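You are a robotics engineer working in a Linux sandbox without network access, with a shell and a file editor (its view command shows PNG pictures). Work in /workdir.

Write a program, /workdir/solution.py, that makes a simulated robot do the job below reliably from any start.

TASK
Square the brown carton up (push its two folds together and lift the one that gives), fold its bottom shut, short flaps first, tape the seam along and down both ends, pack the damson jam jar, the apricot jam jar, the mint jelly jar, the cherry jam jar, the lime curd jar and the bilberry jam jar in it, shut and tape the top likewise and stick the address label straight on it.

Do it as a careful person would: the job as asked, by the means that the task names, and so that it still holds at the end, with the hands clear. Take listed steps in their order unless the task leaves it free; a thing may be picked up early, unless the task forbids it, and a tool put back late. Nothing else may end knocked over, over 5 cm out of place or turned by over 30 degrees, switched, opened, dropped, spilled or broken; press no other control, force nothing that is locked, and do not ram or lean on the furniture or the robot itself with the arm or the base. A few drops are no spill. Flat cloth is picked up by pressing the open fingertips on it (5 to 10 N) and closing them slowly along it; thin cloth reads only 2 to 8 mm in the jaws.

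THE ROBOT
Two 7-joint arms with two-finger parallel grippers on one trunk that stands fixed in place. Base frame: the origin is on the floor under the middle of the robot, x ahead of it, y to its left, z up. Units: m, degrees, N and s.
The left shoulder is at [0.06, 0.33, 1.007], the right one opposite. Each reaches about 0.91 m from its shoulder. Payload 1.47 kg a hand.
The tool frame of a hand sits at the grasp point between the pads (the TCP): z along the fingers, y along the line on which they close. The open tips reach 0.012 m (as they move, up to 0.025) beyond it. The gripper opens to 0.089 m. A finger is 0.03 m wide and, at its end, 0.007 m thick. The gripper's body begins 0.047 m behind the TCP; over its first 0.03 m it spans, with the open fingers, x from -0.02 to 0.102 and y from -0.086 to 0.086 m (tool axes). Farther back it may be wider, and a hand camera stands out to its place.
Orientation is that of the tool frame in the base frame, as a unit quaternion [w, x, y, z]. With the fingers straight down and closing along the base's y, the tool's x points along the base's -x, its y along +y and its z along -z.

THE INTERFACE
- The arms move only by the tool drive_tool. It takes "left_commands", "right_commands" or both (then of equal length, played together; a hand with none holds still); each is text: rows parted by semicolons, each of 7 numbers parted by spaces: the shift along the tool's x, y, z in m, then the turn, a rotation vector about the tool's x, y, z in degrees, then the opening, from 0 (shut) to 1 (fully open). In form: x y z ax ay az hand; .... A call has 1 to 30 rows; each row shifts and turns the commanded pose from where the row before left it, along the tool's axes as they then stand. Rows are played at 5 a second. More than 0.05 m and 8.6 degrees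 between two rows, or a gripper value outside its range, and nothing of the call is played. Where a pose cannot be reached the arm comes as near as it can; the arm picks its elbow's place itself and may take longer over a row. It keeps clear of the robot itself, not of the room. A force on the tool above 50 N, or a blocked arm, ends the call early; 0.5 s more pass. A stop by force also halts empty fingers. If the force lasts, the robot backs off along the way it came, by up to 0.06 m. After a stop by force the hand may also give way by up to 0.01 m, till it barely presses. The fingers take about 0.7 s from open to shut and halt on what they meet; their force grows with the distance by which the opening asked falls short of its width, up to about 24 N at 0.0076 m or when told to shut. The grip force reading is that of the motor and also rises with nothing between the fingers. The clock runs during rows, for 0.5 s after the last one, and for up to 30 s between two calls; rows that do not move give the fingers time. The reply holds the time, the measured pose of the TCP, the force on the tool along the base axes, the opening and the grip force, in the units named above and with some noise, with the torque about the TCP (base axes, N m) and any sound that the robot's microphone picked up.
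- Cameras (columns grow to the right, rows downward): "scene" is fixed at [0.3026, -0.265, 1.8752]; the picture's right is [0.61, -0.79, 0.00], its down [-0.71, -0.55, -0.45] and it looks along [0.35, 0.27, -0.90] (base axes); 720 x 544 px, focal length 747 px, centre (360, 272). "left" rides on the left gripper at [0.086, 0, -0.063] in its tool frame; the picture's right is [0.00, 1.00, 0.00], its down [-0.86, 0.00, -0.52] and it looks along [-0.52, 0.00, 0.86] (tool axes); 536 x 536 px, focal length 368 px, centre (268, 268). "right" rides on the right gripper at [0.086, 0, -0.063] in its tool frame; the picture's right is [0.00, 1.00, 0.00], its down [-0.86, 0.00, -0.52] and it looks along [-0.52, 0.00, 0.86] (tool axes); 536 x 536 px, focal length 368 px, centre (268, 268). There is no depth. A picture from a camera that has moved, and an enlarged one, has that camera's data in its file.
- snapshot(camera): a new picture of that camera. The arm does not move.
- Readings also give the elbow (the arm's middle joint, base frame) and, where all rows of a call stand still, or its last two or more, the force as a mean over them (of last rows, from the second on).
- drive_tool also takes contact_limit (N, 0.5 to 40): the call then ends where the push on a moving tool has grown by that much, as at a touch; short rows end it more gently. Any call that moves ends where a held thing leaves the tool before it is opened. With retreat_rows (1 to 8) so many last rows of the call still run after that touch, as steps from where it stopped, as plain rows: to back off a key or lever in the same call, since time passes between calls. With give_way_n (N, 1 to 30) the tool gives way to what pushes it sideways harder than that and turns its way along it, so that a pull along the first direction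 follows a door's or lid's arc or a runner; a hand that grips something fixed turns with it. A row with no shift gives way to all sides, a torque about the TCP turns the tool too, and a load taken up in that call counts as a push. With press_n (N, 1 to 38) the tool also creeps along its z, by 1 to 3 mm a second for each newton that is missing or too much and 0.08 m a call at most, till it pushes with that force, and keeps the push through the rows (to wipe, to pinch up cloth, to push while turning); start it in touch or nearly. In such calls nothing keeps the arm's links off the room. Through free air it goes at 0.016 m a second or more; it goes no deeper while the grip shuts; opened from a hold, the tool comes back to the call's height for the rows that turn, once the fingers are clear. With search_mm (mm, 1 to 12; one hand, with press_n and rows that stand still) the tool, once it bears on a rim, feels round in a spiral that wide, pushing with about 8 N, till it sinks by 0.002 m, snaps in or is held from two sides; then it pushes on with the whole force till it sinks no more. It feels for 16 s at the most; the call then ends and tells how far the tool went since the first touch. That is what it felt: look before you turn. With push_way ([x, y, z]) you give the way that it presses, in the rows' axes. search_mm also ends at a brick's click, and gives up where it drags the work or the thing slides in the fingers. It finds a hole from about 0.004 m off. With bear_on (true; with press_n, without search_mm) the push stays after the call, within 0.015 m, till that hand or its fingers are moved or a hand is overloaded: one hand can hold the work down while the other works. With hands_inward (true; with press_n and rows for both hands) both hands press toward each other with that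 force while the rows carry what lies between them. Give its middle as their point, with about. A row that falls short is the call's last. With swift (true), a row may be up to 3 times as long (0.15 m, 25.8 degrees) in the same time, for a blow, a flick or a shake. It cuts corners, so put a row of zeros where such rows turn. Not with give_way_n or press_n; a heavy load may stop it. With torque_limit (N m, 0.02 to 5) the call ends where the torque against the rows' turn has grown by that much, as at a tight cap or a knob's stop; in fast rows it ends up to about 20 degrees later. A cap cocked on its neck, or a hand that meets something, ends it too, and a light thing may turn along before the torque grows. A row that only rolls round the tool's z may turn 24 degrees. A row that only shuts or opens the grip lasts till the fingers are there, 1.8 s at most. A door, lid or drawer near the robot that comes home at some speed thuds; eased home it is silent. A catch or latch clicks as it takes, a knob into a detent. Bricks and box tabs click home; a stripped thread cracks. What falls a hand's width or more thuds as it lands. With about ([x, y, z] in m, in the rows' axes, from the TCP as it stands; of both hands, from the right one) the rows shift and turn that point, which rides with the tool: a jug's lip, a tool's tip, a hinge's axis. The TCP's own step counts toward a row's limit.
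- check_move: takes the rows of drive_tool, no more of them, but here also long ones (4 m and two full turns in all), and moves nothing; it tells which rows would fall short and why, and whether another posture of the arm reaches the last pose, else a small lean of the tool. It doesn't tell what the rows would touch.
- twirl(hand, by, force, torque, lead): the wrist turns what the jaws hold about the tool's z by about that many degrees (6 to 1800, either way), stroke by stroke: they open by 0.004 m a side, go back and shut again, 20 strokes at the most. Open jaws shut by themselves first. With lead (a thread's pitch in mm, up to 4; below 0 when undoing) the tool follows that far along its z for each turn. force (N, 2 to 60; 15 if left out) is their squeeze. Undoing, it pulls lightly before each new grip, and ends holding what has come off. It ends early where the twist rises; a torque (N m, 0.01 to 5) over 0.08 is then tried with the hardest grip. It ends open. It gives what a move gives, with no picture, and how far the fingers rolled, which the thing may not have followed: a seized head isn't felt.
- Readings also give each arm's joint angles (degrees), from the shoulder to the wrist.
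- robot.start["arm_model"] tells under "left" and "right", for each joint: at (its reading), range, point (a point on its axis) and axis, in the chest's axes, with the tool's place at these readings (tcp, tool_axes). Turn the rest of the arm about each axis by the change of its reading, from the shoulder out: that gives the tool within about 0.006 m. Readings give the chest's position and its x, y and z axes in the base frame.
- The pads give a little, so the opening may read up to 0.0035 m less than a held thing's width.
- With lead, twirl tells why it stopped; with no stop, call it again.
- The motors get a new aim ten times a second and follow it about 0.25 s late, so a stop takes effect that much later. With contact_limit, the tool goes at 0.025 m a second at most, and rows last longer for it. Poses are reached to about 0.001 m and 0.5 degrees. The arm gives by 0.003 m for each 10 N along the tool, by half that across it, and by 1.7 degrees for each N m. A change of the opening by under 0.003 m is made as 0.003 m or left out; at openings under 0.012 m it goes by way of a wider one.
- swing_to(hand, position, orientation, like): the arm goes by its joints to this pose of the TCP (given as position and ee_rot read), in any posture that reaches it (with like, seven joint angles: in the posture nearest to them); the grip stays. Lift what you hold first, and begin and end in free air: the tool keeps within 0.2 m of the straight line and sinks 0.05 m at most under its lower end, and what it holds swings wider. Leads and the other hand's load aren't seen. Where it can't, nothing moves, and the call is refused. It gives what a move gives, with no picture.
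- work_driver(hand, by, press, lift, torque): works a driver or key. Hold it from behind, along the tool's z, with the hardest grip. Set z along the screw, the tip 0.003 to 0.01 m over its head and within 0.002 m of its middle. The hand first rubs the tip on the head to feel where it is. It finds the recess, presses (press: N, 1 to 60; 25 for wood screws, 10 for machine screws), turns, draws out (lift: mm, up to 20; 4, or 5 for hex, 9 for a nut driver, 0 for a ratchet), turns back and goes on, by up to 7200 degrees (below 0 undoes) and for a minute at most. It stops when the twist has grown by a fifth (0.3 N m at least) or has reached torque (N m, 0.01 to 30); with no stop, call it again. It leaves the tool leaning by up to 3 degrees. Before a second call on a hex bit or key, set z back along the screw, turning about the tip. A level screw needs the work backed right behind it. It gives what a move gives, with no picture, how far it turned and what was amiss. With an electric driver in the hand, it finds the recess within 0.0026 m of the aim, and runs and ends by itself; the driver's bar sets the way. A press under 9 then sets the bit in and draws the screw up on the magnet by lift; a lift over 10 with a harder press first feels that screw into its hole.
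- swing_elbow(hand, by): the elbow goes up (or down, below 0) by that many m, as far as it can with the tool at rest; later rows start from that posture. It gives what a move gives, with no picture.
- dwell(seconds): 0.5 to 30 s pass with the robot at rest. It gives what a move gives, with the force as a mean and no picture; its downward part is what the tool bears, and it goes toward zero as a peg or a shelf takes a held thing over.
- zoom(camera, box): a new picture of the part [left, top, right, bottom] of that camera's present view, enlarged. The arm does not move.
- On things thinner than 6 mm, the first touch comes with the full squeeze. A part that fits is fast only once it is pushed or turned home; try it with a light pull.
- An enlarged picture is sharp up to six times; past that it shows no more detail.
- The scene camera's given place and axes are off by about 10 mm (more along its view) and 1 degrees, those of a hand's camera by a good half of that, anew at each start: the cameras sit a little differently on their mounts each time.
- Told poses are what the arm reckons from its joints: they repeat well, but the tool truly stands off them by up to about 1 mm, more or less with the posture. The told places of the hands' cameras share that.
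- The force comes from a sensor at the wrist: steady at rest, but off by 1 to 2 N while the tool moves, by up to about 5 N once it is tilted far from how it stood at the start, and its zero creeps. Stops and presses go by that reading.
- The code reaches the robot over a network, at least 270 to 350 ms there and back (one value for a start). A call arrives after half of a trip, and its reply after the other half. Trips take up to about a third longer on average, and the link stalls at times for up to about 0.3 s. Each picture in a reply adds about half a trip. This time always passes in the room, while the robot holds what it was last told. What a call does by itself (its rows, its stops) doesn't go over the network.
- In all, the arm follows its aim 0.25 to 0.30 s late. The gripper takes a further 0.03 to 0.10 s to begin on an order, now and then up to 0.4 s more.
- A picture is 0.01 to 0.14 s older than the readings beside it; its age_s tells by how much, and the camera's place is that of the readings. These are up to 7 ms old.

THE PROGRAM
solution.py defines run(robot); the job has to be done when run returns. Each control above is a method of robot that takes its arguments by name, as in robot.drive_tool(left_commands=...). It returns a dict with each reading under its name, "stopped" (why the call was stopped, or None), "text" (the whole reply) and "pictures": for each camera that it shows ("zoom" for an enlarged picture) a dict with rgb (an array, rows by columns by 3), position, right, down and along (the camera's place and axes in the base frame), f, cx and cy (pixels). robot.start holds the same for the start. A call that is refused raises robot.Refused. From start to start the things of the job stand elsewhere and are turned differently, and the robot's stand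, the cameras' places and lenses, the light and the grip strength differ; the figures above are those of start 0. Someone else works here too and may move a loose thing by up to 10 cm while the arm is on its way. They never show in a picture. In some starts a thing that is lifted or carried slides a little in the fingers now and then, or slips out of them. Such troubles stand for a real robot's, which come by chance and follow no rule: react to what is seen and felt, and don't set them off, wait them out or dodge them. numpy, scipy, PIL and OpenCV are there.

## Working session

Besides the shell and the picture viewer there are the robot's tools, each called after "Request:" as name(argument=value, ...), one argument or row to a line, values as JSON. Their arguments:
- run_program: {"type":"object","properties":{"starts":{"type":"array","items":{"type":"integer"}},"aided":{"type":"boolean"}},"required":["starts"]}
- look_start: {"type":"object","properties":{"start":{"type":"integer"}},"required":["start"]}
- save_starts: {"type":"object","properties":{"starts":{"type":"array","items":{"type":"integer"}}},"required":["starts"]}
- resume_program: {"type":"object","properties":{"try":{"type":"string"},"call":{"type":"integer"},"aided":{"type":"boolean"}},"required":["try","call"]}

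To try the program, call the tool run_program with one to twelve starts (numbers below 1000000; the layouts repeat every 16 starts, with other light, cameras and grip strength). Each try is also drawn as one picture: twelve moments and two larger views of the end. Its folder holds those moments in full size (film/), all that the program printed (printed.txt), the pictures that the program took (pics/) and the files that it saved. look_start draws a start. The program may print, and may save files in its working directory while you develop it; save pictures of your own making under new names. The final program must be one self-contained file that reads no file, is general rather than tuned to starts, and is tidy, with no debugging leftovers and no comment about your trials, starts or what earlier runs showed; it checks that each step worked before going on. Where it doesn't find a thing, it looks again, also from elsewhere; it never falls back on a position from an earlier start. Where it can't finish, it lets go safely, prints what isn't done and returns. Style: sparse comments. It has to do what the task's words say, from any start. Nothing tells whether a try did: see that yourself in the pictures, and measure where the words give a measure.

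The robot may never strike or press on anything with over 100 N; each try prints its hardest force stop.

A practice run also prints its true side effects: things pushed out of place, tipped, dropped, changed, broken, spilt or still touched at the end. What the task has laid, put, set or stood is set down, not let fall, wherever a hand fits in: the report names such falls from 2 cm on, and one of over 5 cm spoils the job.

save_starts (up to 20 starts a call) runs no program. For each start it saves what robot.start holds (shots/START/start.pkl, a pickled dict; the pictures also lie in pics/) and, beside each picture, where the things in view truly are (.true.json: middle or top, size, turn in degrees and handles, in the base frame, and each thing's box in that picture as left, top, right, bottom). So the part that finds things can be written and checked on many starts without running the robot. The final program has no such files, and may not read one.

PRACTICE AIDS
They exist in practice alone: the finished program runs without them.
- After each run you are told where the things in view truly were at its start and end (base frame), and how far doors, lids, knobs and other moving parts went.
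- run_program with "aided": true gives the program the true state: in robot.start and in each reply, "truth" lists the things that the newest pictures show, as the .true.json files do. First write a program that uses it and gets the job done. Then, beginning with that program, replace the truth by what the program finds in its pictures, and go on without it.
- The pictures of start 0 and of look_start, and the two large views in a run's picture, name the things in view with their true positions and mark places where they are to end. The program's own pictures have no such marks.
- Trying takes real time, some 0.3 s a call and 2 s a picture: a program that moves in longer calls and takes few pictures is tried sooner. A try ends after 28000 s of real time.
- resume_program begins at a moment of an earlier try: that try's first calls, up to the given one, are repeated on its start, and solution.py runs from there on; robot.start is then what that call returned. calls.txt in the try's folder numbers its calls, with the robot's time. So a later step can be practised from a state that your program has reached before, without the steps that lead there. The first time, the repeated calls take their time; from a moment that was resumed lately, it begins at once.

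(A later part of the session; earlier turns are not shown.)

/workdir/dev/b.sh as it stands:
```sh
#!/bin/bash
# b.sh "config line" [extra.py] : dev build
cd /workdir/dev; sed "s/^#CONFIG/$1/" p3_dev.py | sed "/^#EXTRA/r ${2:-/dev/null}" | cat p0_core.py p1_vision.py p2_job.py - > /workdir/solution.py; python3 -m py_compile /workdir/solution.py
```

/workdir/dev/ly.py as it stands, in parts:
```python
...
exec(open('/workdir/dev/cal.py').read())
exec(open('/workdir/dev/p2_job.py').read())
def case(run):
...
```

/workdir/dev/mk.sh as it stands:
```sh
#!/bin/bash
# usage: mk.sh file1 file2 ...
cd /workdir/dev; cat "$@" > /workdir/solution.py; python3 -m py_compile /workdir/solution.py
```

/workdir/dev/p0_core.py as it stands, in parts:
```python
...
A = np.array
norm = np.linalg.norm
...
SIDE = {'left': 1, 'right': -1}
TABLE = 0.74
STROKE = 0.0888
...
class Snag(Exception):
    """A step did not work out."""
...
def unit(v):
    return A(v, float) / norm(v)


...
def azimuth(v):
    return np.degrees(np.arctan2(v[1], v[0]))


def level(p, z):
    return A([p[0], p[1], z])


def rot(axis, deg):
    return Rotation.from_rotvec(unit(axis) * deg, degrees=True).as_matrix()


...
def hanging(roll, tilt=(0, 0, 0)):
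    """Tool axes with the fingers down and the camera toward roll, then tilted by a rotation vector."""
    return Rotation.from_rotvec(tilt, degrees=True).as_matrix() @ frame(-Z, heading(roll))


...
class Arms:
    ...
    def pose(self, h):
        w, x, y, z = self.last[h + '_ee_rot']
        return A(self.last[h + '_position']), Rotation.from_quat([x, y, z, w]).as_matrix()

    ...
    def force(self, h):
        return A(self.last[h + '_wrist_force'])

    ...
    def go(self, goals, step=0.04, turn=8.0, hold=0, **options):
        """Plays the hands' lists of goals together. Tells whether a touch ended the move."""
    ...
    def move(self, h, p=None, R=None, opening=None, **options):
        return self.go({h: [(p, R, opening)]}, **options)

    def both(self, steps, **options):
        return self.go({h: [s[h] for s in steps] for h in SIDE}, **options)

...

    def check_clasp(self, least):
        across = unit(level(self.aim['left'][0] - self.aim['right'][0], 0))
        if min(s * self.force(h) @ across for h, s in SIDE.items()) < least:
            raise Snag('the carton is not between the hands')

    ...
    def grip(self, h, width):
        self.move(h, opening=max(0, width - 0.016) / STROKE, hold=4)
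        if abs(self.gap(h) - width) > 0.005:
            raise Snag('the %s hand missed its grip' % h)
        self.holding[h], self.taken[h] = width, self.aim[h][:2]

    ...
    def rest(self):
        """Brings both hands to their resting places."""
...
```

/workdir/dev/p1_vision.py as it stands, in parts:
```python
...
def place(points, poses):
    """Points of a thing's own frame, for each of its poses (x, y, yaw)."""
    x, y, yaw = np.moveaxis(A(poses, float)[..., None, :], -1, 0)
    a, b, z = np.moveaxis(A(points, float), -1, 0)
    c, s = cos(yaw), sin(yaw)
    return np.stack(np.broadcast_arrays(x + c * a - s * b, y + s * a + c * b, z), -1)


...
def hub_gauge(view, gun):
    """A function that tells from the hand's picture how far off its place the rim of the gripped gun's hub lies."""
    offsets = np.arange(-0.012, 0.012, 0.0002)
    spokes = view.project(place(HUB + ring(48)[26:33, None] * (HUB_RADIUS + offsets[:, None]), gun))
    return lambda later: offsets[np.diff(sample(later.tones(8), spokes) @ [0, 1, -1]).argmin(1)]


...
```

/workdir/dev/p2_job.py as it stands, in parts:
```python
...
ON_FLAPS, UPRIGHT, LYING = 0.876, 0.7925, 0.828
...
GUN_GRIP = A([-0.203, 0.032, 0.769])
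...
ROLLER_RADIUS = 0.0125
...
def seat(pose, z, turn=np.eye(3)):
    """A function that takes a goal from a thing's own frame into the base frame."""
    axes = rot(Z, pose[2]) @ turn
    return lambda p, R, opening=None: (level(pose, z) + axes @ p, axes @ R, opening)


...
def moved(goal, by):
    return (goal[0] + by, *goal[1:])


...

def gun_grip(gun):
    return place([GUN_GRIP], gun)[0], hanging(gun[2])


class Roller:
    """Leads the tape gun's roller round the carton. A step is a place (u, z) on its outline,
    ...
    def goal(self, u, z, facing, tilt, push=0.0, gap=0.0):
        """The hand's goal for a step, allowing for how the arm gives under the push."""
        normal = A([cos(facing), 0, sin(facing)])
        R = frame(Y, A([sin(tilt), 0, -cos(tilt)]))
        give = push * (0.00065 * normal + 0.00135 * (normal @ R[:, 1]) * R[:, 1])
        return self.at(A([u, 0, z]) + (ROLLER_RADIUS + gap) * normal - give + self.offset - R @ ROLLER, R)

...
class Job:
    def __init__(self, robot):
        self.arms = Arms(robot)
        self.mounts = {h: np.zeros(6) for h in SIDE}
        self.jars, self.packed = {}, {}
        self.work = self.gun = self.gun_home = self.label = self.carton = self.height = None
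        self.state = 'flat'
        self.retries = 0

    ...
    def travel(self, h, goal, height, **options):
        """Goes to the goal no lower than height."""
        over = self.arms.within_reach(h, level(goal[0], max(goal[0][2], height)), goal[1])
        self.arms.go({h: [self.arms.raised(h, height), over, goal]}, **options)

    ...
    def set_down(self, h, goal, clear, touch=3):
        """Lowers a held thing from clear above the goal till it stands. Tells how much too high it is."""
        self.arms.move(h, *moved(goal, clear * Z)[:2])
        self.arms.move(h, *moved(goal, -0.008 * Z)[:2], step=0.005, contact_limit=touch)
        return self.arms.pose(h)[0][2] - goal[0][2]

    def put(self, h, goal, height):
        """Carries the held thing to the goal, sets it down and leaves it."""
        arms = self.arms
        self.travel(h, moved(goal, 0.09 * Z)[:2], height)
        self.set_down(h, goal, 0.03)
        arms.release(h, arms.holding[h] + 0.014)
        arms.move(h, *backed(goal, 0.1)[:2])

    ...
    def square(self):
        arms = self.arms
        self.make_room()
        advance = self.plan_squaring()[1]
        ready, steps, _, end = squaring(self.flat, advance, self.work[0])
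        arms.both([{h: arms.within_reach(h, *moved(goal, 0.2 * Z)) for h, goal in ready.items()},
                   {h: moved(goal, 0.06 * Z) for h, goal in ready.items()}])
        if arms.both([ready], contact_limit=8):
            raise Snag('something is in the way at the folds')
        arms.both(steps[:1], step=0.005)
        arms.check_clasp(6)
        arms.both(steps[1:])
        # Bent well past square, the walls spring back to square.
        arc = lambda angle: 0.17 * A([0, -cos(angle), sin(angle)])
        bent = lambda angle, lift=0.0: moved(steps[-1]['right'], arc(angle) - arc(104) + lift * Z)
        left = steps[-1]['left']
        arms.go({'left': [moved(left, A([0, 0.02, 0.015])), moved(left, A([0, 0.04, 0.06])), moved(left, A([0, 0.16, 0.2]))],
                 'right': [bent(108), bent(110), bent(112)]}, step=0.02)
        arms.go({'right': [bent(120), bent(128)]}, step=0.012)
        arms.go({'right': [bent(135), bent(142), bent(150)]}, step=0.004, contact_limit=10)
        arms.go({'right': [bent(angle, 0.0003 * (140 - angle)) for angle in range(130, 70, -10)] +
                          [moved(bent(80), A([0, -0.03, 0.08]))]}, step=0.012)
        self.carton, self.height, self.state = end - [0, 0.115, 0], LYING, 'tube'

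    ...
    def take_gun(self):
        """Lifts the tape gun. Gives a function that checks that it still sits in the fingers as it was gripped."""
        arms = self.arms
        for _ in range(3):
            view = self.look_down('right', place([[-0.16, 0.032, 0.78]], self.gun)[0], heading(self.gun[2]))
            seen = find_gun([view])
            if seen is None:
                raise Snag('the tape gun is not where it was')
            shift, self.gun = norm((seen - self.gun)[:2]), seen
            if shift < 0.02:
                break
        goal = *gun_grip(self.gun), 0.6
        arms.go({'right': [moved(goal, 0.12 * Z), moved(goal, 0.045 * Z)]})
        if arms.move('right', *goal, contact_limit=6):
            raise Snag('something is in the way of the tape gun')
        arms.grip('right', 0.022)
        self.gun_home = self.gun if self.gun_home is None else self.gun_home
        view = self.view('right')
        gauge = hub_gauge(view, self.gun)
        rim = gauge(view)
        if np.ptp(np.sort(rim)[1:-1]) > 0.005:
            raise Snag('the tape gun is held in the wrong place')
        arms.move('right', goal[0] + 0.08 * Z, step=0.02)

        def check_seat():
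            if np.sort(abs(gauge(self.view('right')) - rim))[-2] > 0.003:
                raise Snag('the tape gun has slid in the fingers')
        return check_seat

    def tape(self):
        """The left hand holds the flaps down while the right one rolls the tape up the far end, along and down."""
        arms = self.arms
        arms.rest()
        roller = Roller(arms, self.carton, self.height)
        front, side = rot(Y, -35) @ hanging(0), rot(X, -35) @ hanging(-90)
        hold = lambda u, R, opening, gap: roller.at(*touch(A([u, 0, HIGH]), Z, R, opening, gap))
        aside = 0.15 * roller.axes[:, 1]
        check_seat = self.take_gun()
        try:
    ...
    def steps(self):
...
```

View /workdir/tmp/s.png

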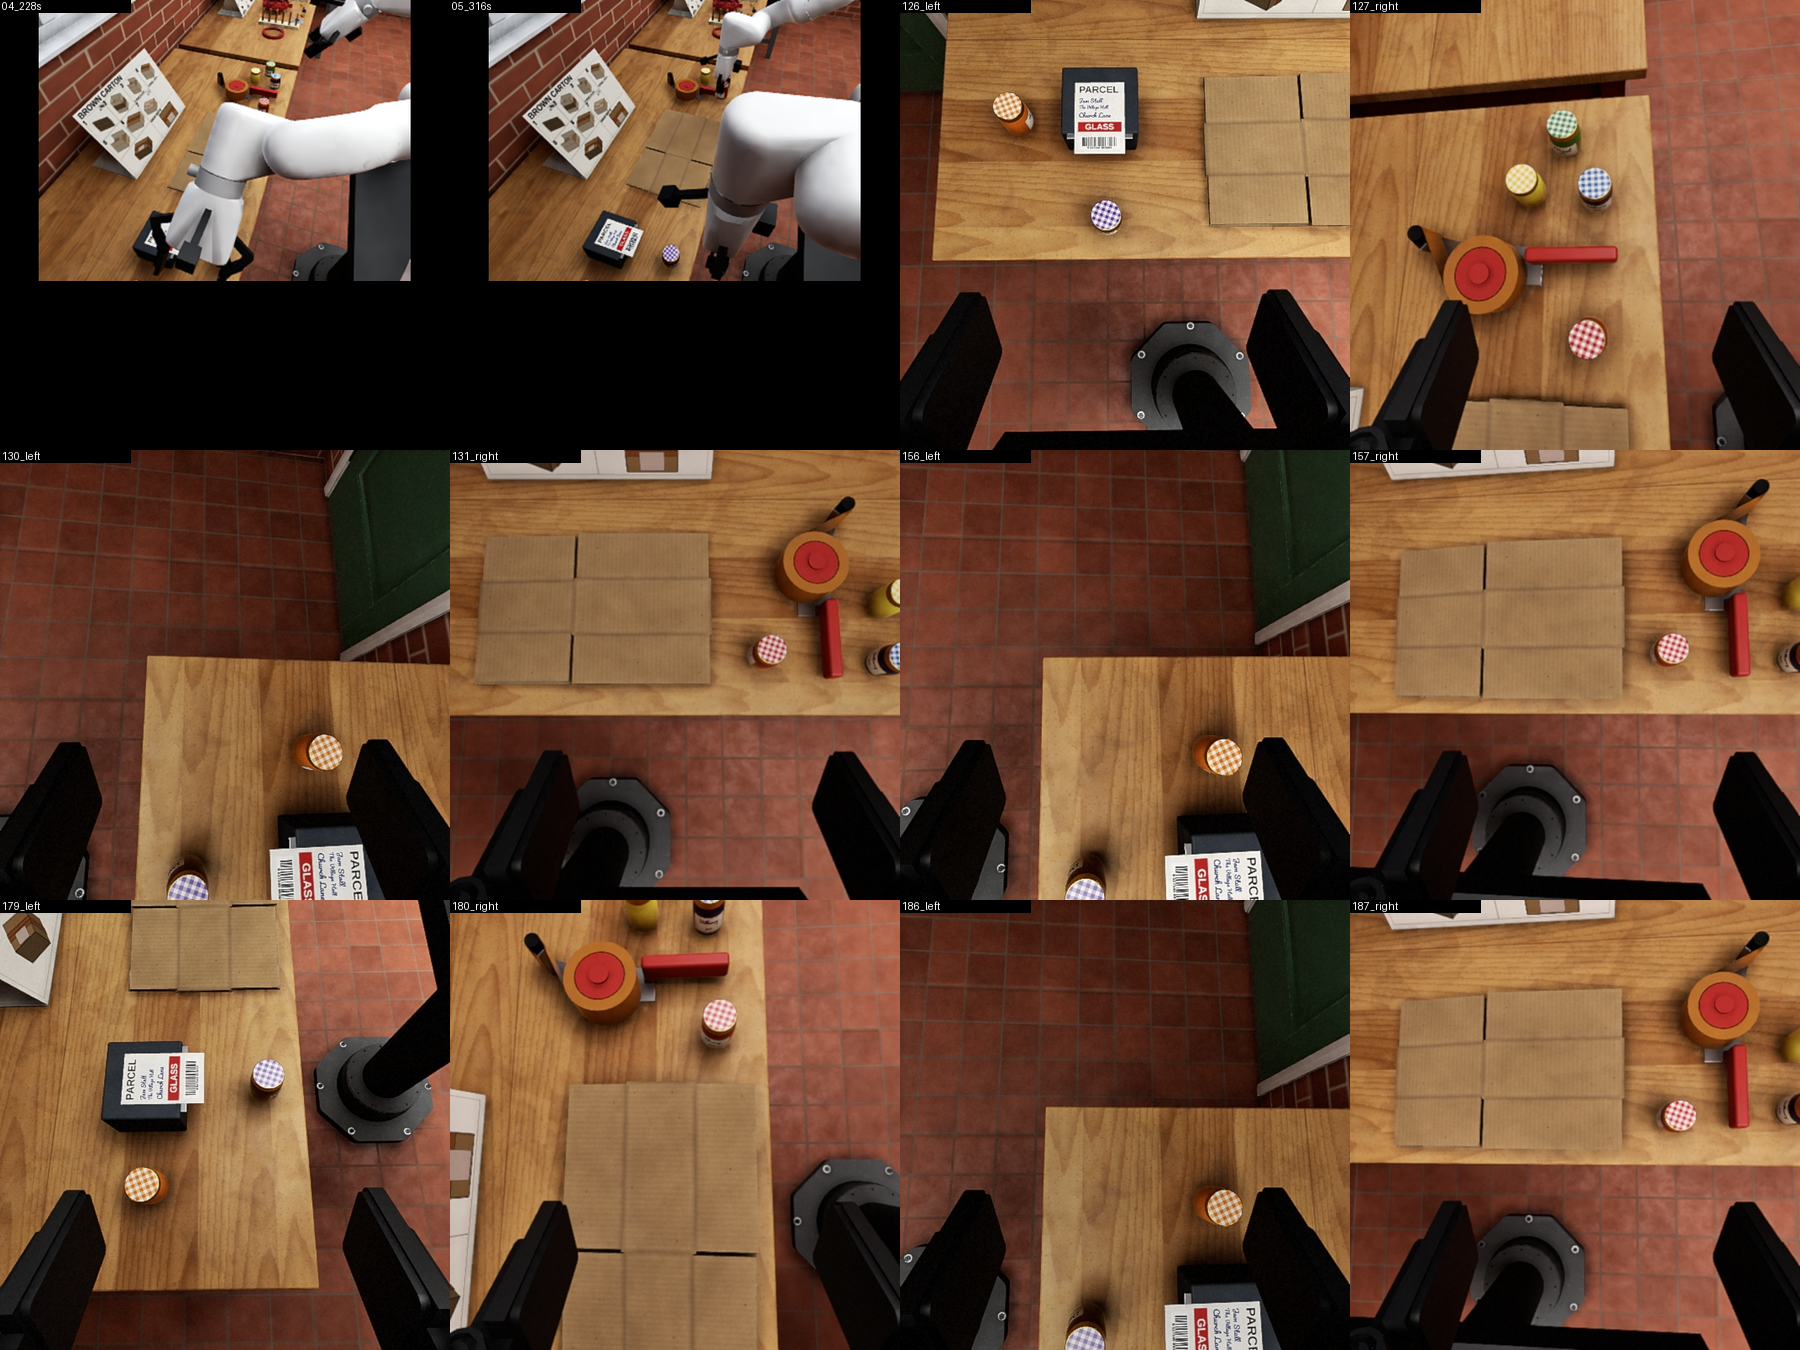

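```bash
cd /workdir/dev; python3 - <<'E'
s=open('p2_job.py').read()
def rep(a,b):
    global s
    assert s.count(a)==1,a
    s=s.replace(a,b)
rep('''def gun_grip(gun):
    return place([GUN_GRIP], gun)[0], hanging(gun[2])
''','''def gun_grip(gun, tipped=0.0):
    """The hand on the gun, which lies flat or is tipped up over its roller, up to a share of 1."""
    turn = rot(Z, -25 * tipped) @ rot(Y, 25 * tipped) @ rot(X, 50 * tipped)
    return seat(gun, TABLE + ROLLER_RADIUS * norm(turn[:2, 2]), turn)(GUN_GRIP - TABLE * Z, hanging(0))[:2]
''')
rep('''        """Carries the held thing to the goal, sets it down and leaves it."""
        arms = self.arms
        self.travel(h, moved(goal, 0.09 * Z)[:2], height)
        self.set_down(h, goal, 0.03)
''','''        """Carries the held thing to the goal and leaves it there."""
        self.travel(h, moved(goal, 0.09 * Z)[:2], height)
        self.leave(h, goal)

    def leave(self, h, goal):
        arms = self.arms
        self.set_down(h, goal, 0.03)
''')
rep('''        arms.move('right', goal[0] + 0.08 * Z, step=0.02)

        def check_seat():
''','''        # Lifted flat, the gun's weight can twist it in the grip. So the table bears it till it is tipped up.
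        arms.go({'right': [gun_grip(self.gun, k) for k in np.linspace(0, 1, 15)[1:]] + [moved(gun_grip(self.gun, 1), 0.08 * Z)]}, step=0.02)

        def check_seat():
''')
rep('''    def tape(self):
''','''    def lay_gun_back(self):
        self.gun = self.gun_home
        self.arms.go({'right': [moved(gun_grip(self.gun, k), up * Z) for k, up in ((1, 0.09), (1, 0.03), (0.6, 0.03), (0.3, 0.03))]})
        self.leave('right', gun_grip(self.gun))

    def tape(self):
''')
rep('''                self.gun = self.gun_home
                self.put('right', gun_grip(self.gun), 0.86)
''','''                self.lay_gun_back()
''')
open('p2_job.py','w').write(s)
E
cat > x6.py <<'E'


def run(robot):
    job = Job(robot); arms = job.arms
    p, R = arms.pose('right')
    yaw = azimuth(R[:, 0])
    job.gun = job.gun_home = np.r_[(p - rot(Z, yaw) @ GUN_GRIP)[:2], yaw]
    arms.aim['right'] = (*gun_grip(job.gun), 0.006 / STROKE)
    arms.holding['right'] = 0.022; arms.taken['right'] = arms.aim['right'][:2]
    print(p, job.gun, arms.last['right_grip_force'])
    view = job.view('right'); gauge = hub_gauge(view, job.gun); rim = gauge(view)
    def tell(name, look=True):
        R = arms.pose('right')[1]
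        print(name, 'F', arms.force('right').round(1), 'T(tool)', (A(arms.last['right_torque']) @ R).round(2), 'hub', (1000 * (gauge(job.view('right')) - rim)).round(1) if look else '', np.round(arms.last['right_joint angles']))
    tell('start')
    ks = np.linspace(0, 1, 15)
    for i in range(1, 15, 2):
        arms.go({'right': [gun_grip(job.gun, k) for k in ks[i:i + 2]]}, hold=2); tell('%.2f' % ks[i + 1])
    arms.move('right', *moved(gun_grip(job.gun, 1), 0.08 * Z), step=0.02, hold=5); tell('lifted')
    job.carton, job.height = A([0.555, 0.01, -12]), ON_FLAPS
    beside = Roller(arms, job.carton, job.height).beside
    arms.move('right', *beside, hold=2); tell('beside')
    job.lay_gun_back(); print('laid', arms.pose('right')[0])
    job.spots = None
    for n in range(3):
        arms.rest()
        check = job.take_gun()
        arms.move('right', *beside, hold=2)
        try:
            check(); print('ok', job.gun)
        except Snag as e:
            print(e)
        job.lay_gun_back()
E
./mk.sh p0_core.py p1_vision.py p2_job.py x6.py
```

```text
(no output)
```

Request:
resume_program(
  try="059_start120",
  call=120,
)

```text
start 120: the program ran to its end; ended at 434 s after 70 calls; force stops 0; side effects: none; picture: runs/060_start120/film.png
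truly, at the start (base frame, m): brown carton middle [0.596, 0.074, 0.742], turned -75.0 degrees; damson jam jar middle [0.456, 0.206, 0.772], turned 66.0 degrees; brown carton inside top [0.553, 0.062, 0.828], turned -75.0 degrees; apricot jam jar middle [0.463, 0.293, 0.772], turned -164.0 degrees; mint jelly jar middle [0.437, 0.375, 0.772], turned -40.0 degrees; cherry jam jar middle [0.458, -0.276, 0.772], turned -75.0 degrees; lime curd jar middle [0.561, -0.321, 0.772], turned -91.0 degrees; bilberry jam jar middle [0.751, -0.314, 0.772], turned -21.0 degrees; address label middle [0.599, 0.351, 0.816], turned -114.0 degrees; brown carton back bottom flap middle [0.55, -0.115, 0.752], turned to 0.0 degrees (shut 90.0, open 0.0); brown carton front bottom flap middle [0.506, 0.049, 0.742], turned to 0.0 degrees (shut 90.0, open 0.0); brown carton left bottom flap middle [0.5, 0.084, 0.749], turned to 0.0 degrees (shut 90.0, open 0.0); label feeder middle [0.623, 0.341, 0.777], turned -114.0 degrees; brown carton left wall middle [0.587, 0.108, 0.749], turned to 2.0 degrees (shut 90.0, open 0.0); brown carton back wall middle [0.641, -0.09, 0.752], turned to 178.0 degrees (shut 90.0, open 0.0)
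truly, at the end (base frame, m): brown carton middle [0.538, -0.071, 0.876], turned -11.0 degrees; damson jam jar middle [0.48, 0.466, 0.772], turned 132.0 degrees; brown carton inside top [0.554, 0.014, 0.921], turned -11.0 degrees; apricot jam jar middle [0.463, 0.293, 0.772], turned -164.0 degrees; mint jelly jar middle [0.437, 0.375, 0.772], turned -40.0 degrees; cherry jam jar middle [0.458, -0.276, 0.772], turned -75.0 degrees; lime curd jar middle [0.561, -0.321, 0.772], turned -91.0 degrees; bilberry jam jar middle [0.719, -0.356, 0.772], turned -25.0 degrees; address label middle [0.599, 0.351, 0.816], turned -114.0 degrees; red tape gun middle [0.582, -0.435, 0.769], turned 0.0 degrees; brown carton back bottom flap middle [0.559, 0.07, 0.958], turned to 45.3 degrees (shut 90.0, open 0.0); brown carton left bottom flap middle [0.474, 0.03, 0.924], turned to 88.6 degrees (shut 90.0, open 0.0); brown carton back wall middle [0.565, 0.1, 0.876], turned to 88.3 degrees (shut 90.0, open 0.0); brown carton left wall middle [0.432, 0.037, 0.876], turned to 91.7 degrees (shut 90.0, open 0.0); brown carton front top flap middle [0.538, -0.07, 0.783], turned to 2.2 degrees (shut 90.0, open 0.0); label feeder middle [0.623, 0.341, 0.777], turned -114.0 degrees
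truly, parts that move: brown carton back bottom flap turns from 90 (shut) to 0 (open) degrees: 0 at the start, -32.9 to 90 on the way, 45.3 at the end; brown carton front bottom flap turns from 90 (shut) to 0 (open) degrees: 0 at the start, -32.9 to 90 on the way, 51.3 at the end; brown carton left bottom flap turns from 90 (shut) to 0 (open) degrees: 0 at the start, -0.1 to 91.7 on the way, 88.6 at the end; brown carton left wall turns from 90 (shut) to 0 (open) degrees: 2 at the start, 2 to 134.7 on the way, 91.7 at the end; brown carton back wall turns from 90 (shut) to 0 (open) degrees: 178 at the start, 45.3 to 178 on the way, 88.3 at the end; brown carton back top flap turns from 90 (shut) to 0 (open) degrees: 0 at the start, -0.4 to 4.1 on the way, 0.6 at the end; brown carton left top flap turns from 90 (shut) to 0 (open) degrees: 0 at the start, -0.1 to 0 on the way, -0.1 at the end; brown carton front top flap turns from 90 (shut) to 0 (open) degrees: 0 at the start, -0.3 to 4 on the way, 2.2 at the end
[ 0.5156 -0.4517  0.7684] [ 0.71847038 -0.48451174 -0.22918281] 20.9
start F [ 0.9 -0.1  0.1] T(tool) [-0.02 -0.24  0.03] hub [0. 0. 0. 0. 0. 0. 0.] [ -2.  20. -12. 128.   8.  32. -20.]
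0.14 F [ 0.1  0.4 -3.3] T(tool) [-0.11 -0.21 -0.02] hub [0. 0. 0. 0. 0. 0. 0.] [ -6.  21. -10. 122.  14.  44. -23.]
0.29 F [ 0.2  0.1 -2.7] T(tool) [-0.14 -0.09  0.03] hub [-1.2 -1.  -0.8 -1.  -0.6 -0.6 -0.4] [ -9.  22.  -9. 116.  20.  54. -24.]
0.43 F [-0.5 -0.1 -2.9] T(tool) [-0.1  -0.14  0.12] hub [-1.2 -1.2 -1.2 -1.  -0.6 -0.6 -0.6] [-13.  24.  -8. 111.  26.  62. -23.]
0.57 F [-0.2  0.  -3.4] T(tool) [-0.09 -0.22  0.15] hub [-1.4 -1.4 -1.2 -1.  -0.8 -0.8 -0.6] [-16.  26.  -8. 106.  31.  70. -22.]
0.71 F [-0.5  0.1 -3.2] T(tool) [-0.11 -0.15  0.2 ] hub [-1.6 -1.4 -1.4 -1.2 -0.8 -0.8 -0.6] [-19.  28.  -7. 102.  37.  76. -20.]
0.86 F [-0.3  0.1 -3.9] T(tool) [-0.06 -0.19  0.27] hub [-1.6 -1.4 -1.2 -1.2 -0.8 -1.  -0.6] [-22.  30.  -6. 100.  44.  81. -18.]
1.00 F [-0.1  0.2 -3.9] T(tool) [-0.08 -0.18  0.29] hub [-1.6 -1.4 -1.4 -1.4 -1.  -1.  -0.6] [-25.  31.  -5. 100.  51.  84. -16.]
lifted F [-0.3  0.  -3.9] T(tool) [-0.05 -0.17  0.31] hub [-1.6 -1.8 -1.4 -1.4 -1.  -1.  -0.6] [-26.  24.  -5.  97.  49.  90.  -9.]
beside F [-1.3 -0.2 -3.8] T(tool) [-0.04  0.2   0.39] hub [-1.6 -1.4 -1.2 -1.  -0.6 -0.6  0. ] [-28.  25.   6. 120.  80.  94. -55.]
laid [ 0.5137 -0.4508  0.869 ]
ok [ 0.71760822 -0.48035198  0.25      ]
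ok [ 0.72032066 -0.47907798  0.5       ]
ok [ 0.71993056 -0.48006896  0.        ]
```

```bash
cd /workdir/dev; python3 - <<'E'
s=open('p2_job.py').read()
def rep(a,b):
    global s
    assert s.count(a)==1,a
    s=s.replace(a,b)
rep("TABLE + ROLLER_RADIUS * norm(turn[:2, 2]), turn)","TABLE + 0.005 * tipped ** 2, turn)")
rep('''        arms.both(steps[1:])
''','''        arms.both(steps[1:16])
        if arms.squeeze() > 14:
            raise Snag('the carton does not open')
        arms.both(steps[16:])
''')
open('p2_job.py','w').write(s)
s=open('p0_core.py').read()
rep('''    def check_clasp(self, least):
        across = unit(level(self.aim['left'][0] - self.aim['right'][0], 0))
        if min(s * self.force(h) @ across for h, s in SIDE.items()) < least:
''','''    def squeeze(self):
        """How hard the hands push toward each other."""
        across = unit(level(self.aim['left'][0] - self.aim['right'][0], 0))
        return min(s * self.force(h) @ across for h, s in SIDE.items())

    def check_clasp(self, least):
        if self.squeeze() < least:
''')
open('p0_core.py','w').write(s)
E
./b.sh "LAST=7"; cat lg.sh; sed -n 1,60p p3_dev.py
```

```text
#!/bin/bash
# lg.sh run start from to [J|T]: compact log
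awk -v a=$3 -v b=$4 '/^\[/{n=substr($1,2)+0} n>=a && n<=b' /workdir/runs/$(printf %03d $1)_start$2/log.txt | grep -v '^  ' | sed -E 's/<<module>:[0-9]+//; s/<attempt:[0-9]+//; s/ drive / /; s/; the commanded pose.*//' | { if [[ "$5" != *J* ]]; then sed -E 's/ J\([^)]*\)//g'; else cat; fi; } | { if [[ "$5" != *T* ]]; then sed -E 's/ T\([^)]*\)//g'; else cat; fi; } | cut -c1-260


import glob, os, pickle, sys, time, traceback, json
RESUME = FORCE = None
FIRST, LAST = 0, 99
#CONFIG
LOG = []


def fmt(v, k=3):
    return ' '.join('%.*f' % (k, x) for x in v)


def log(*a):
    with open('log.txt', 'a') as f:
        print(*a, file=f)


def truth_line(T):
    s = []
    for n, t in T.items():
        if 'now' in t:
            w = n.split()[2:]
            s.append('%s%s=%.0f' % (w[0][0].upper(), w[1][0], t['now']))
    s.sort()
    if 'brown carton inside' in T: s.append('in %s yaw %s' % (T['brown carton inside']['top'], T['brown carton inside']['yaw']))
    if 'red tape gun' in T and T['red tape gun']['centre'][2] > 0.775: s.append('gun %s tilt %s' % (T['red tape gun']['centre'], T['red tape gun']['tilt']))
    if 'brown carton' in T: s.append('tilt %s' % T['brown carton'].get('tilt'))
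    return ' '.join(s)


_call = Arms.call
def call(self, name, **kw):
    self.n = CALLS[0] = getattr(self, 'n', 0) + 1
    who = [f.name + ':' + str(f.lineno) for f in traceback.extract_stack()[:-1] if f.name not in ('go', 'move', 'both', 'snap', 'view', 'run', '<listcomp>', '<lambda>')][-2:]
    try:
        r = _call(self, name, **kw)
    except Exception as e:
        log('[%d]' % self.n, name, who, 'REFUSED', str(e)[:200]); raise
    L = self.last
    s = '[%d t=%.0f] %s %s' % (self.n, L['clock'], name[:5], '<'.join(who[::-1]))
    if name == 'snapshot':
        T = {t['name']: t for t in r.get('truth', [])}
        self.truth = T
        s += ' ' + kw['camera'] + ' ' + truth_line(T)
        if T: json.dump(T, open('truth_%03d.json' % self.n, 'w'))
    else:
        for h in SIDE:
            if h + '_commands' in kw or kw.get('hand') == h or norm(self.force(h)) > 7:
                s += ' | %s %s F(%s) T(%s) o=%.1f J(%s)' % (h[0].upper(), fmt(L[h + '_position']), fmt(self.force(h), 1), fmt(L[h + '_torque'], 2), 1000 * self.gap(h), fmt(L[h + '_joint angles'], 0))
        known = ('clock', 'left_', 'right_', 'chest', 'left joints', 'right joints')
        s += ' ' + ' '.join('TOUCH' if 'as much as was asked' in l else l[:170] for l in r['text'].split('\n') if l and not l.startswith(known))
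    log(s)
    return r
Arms.call = call


def true_carton(job, state, hands):
    T = job.arms.truth
    t = T['brown carton inside']
```

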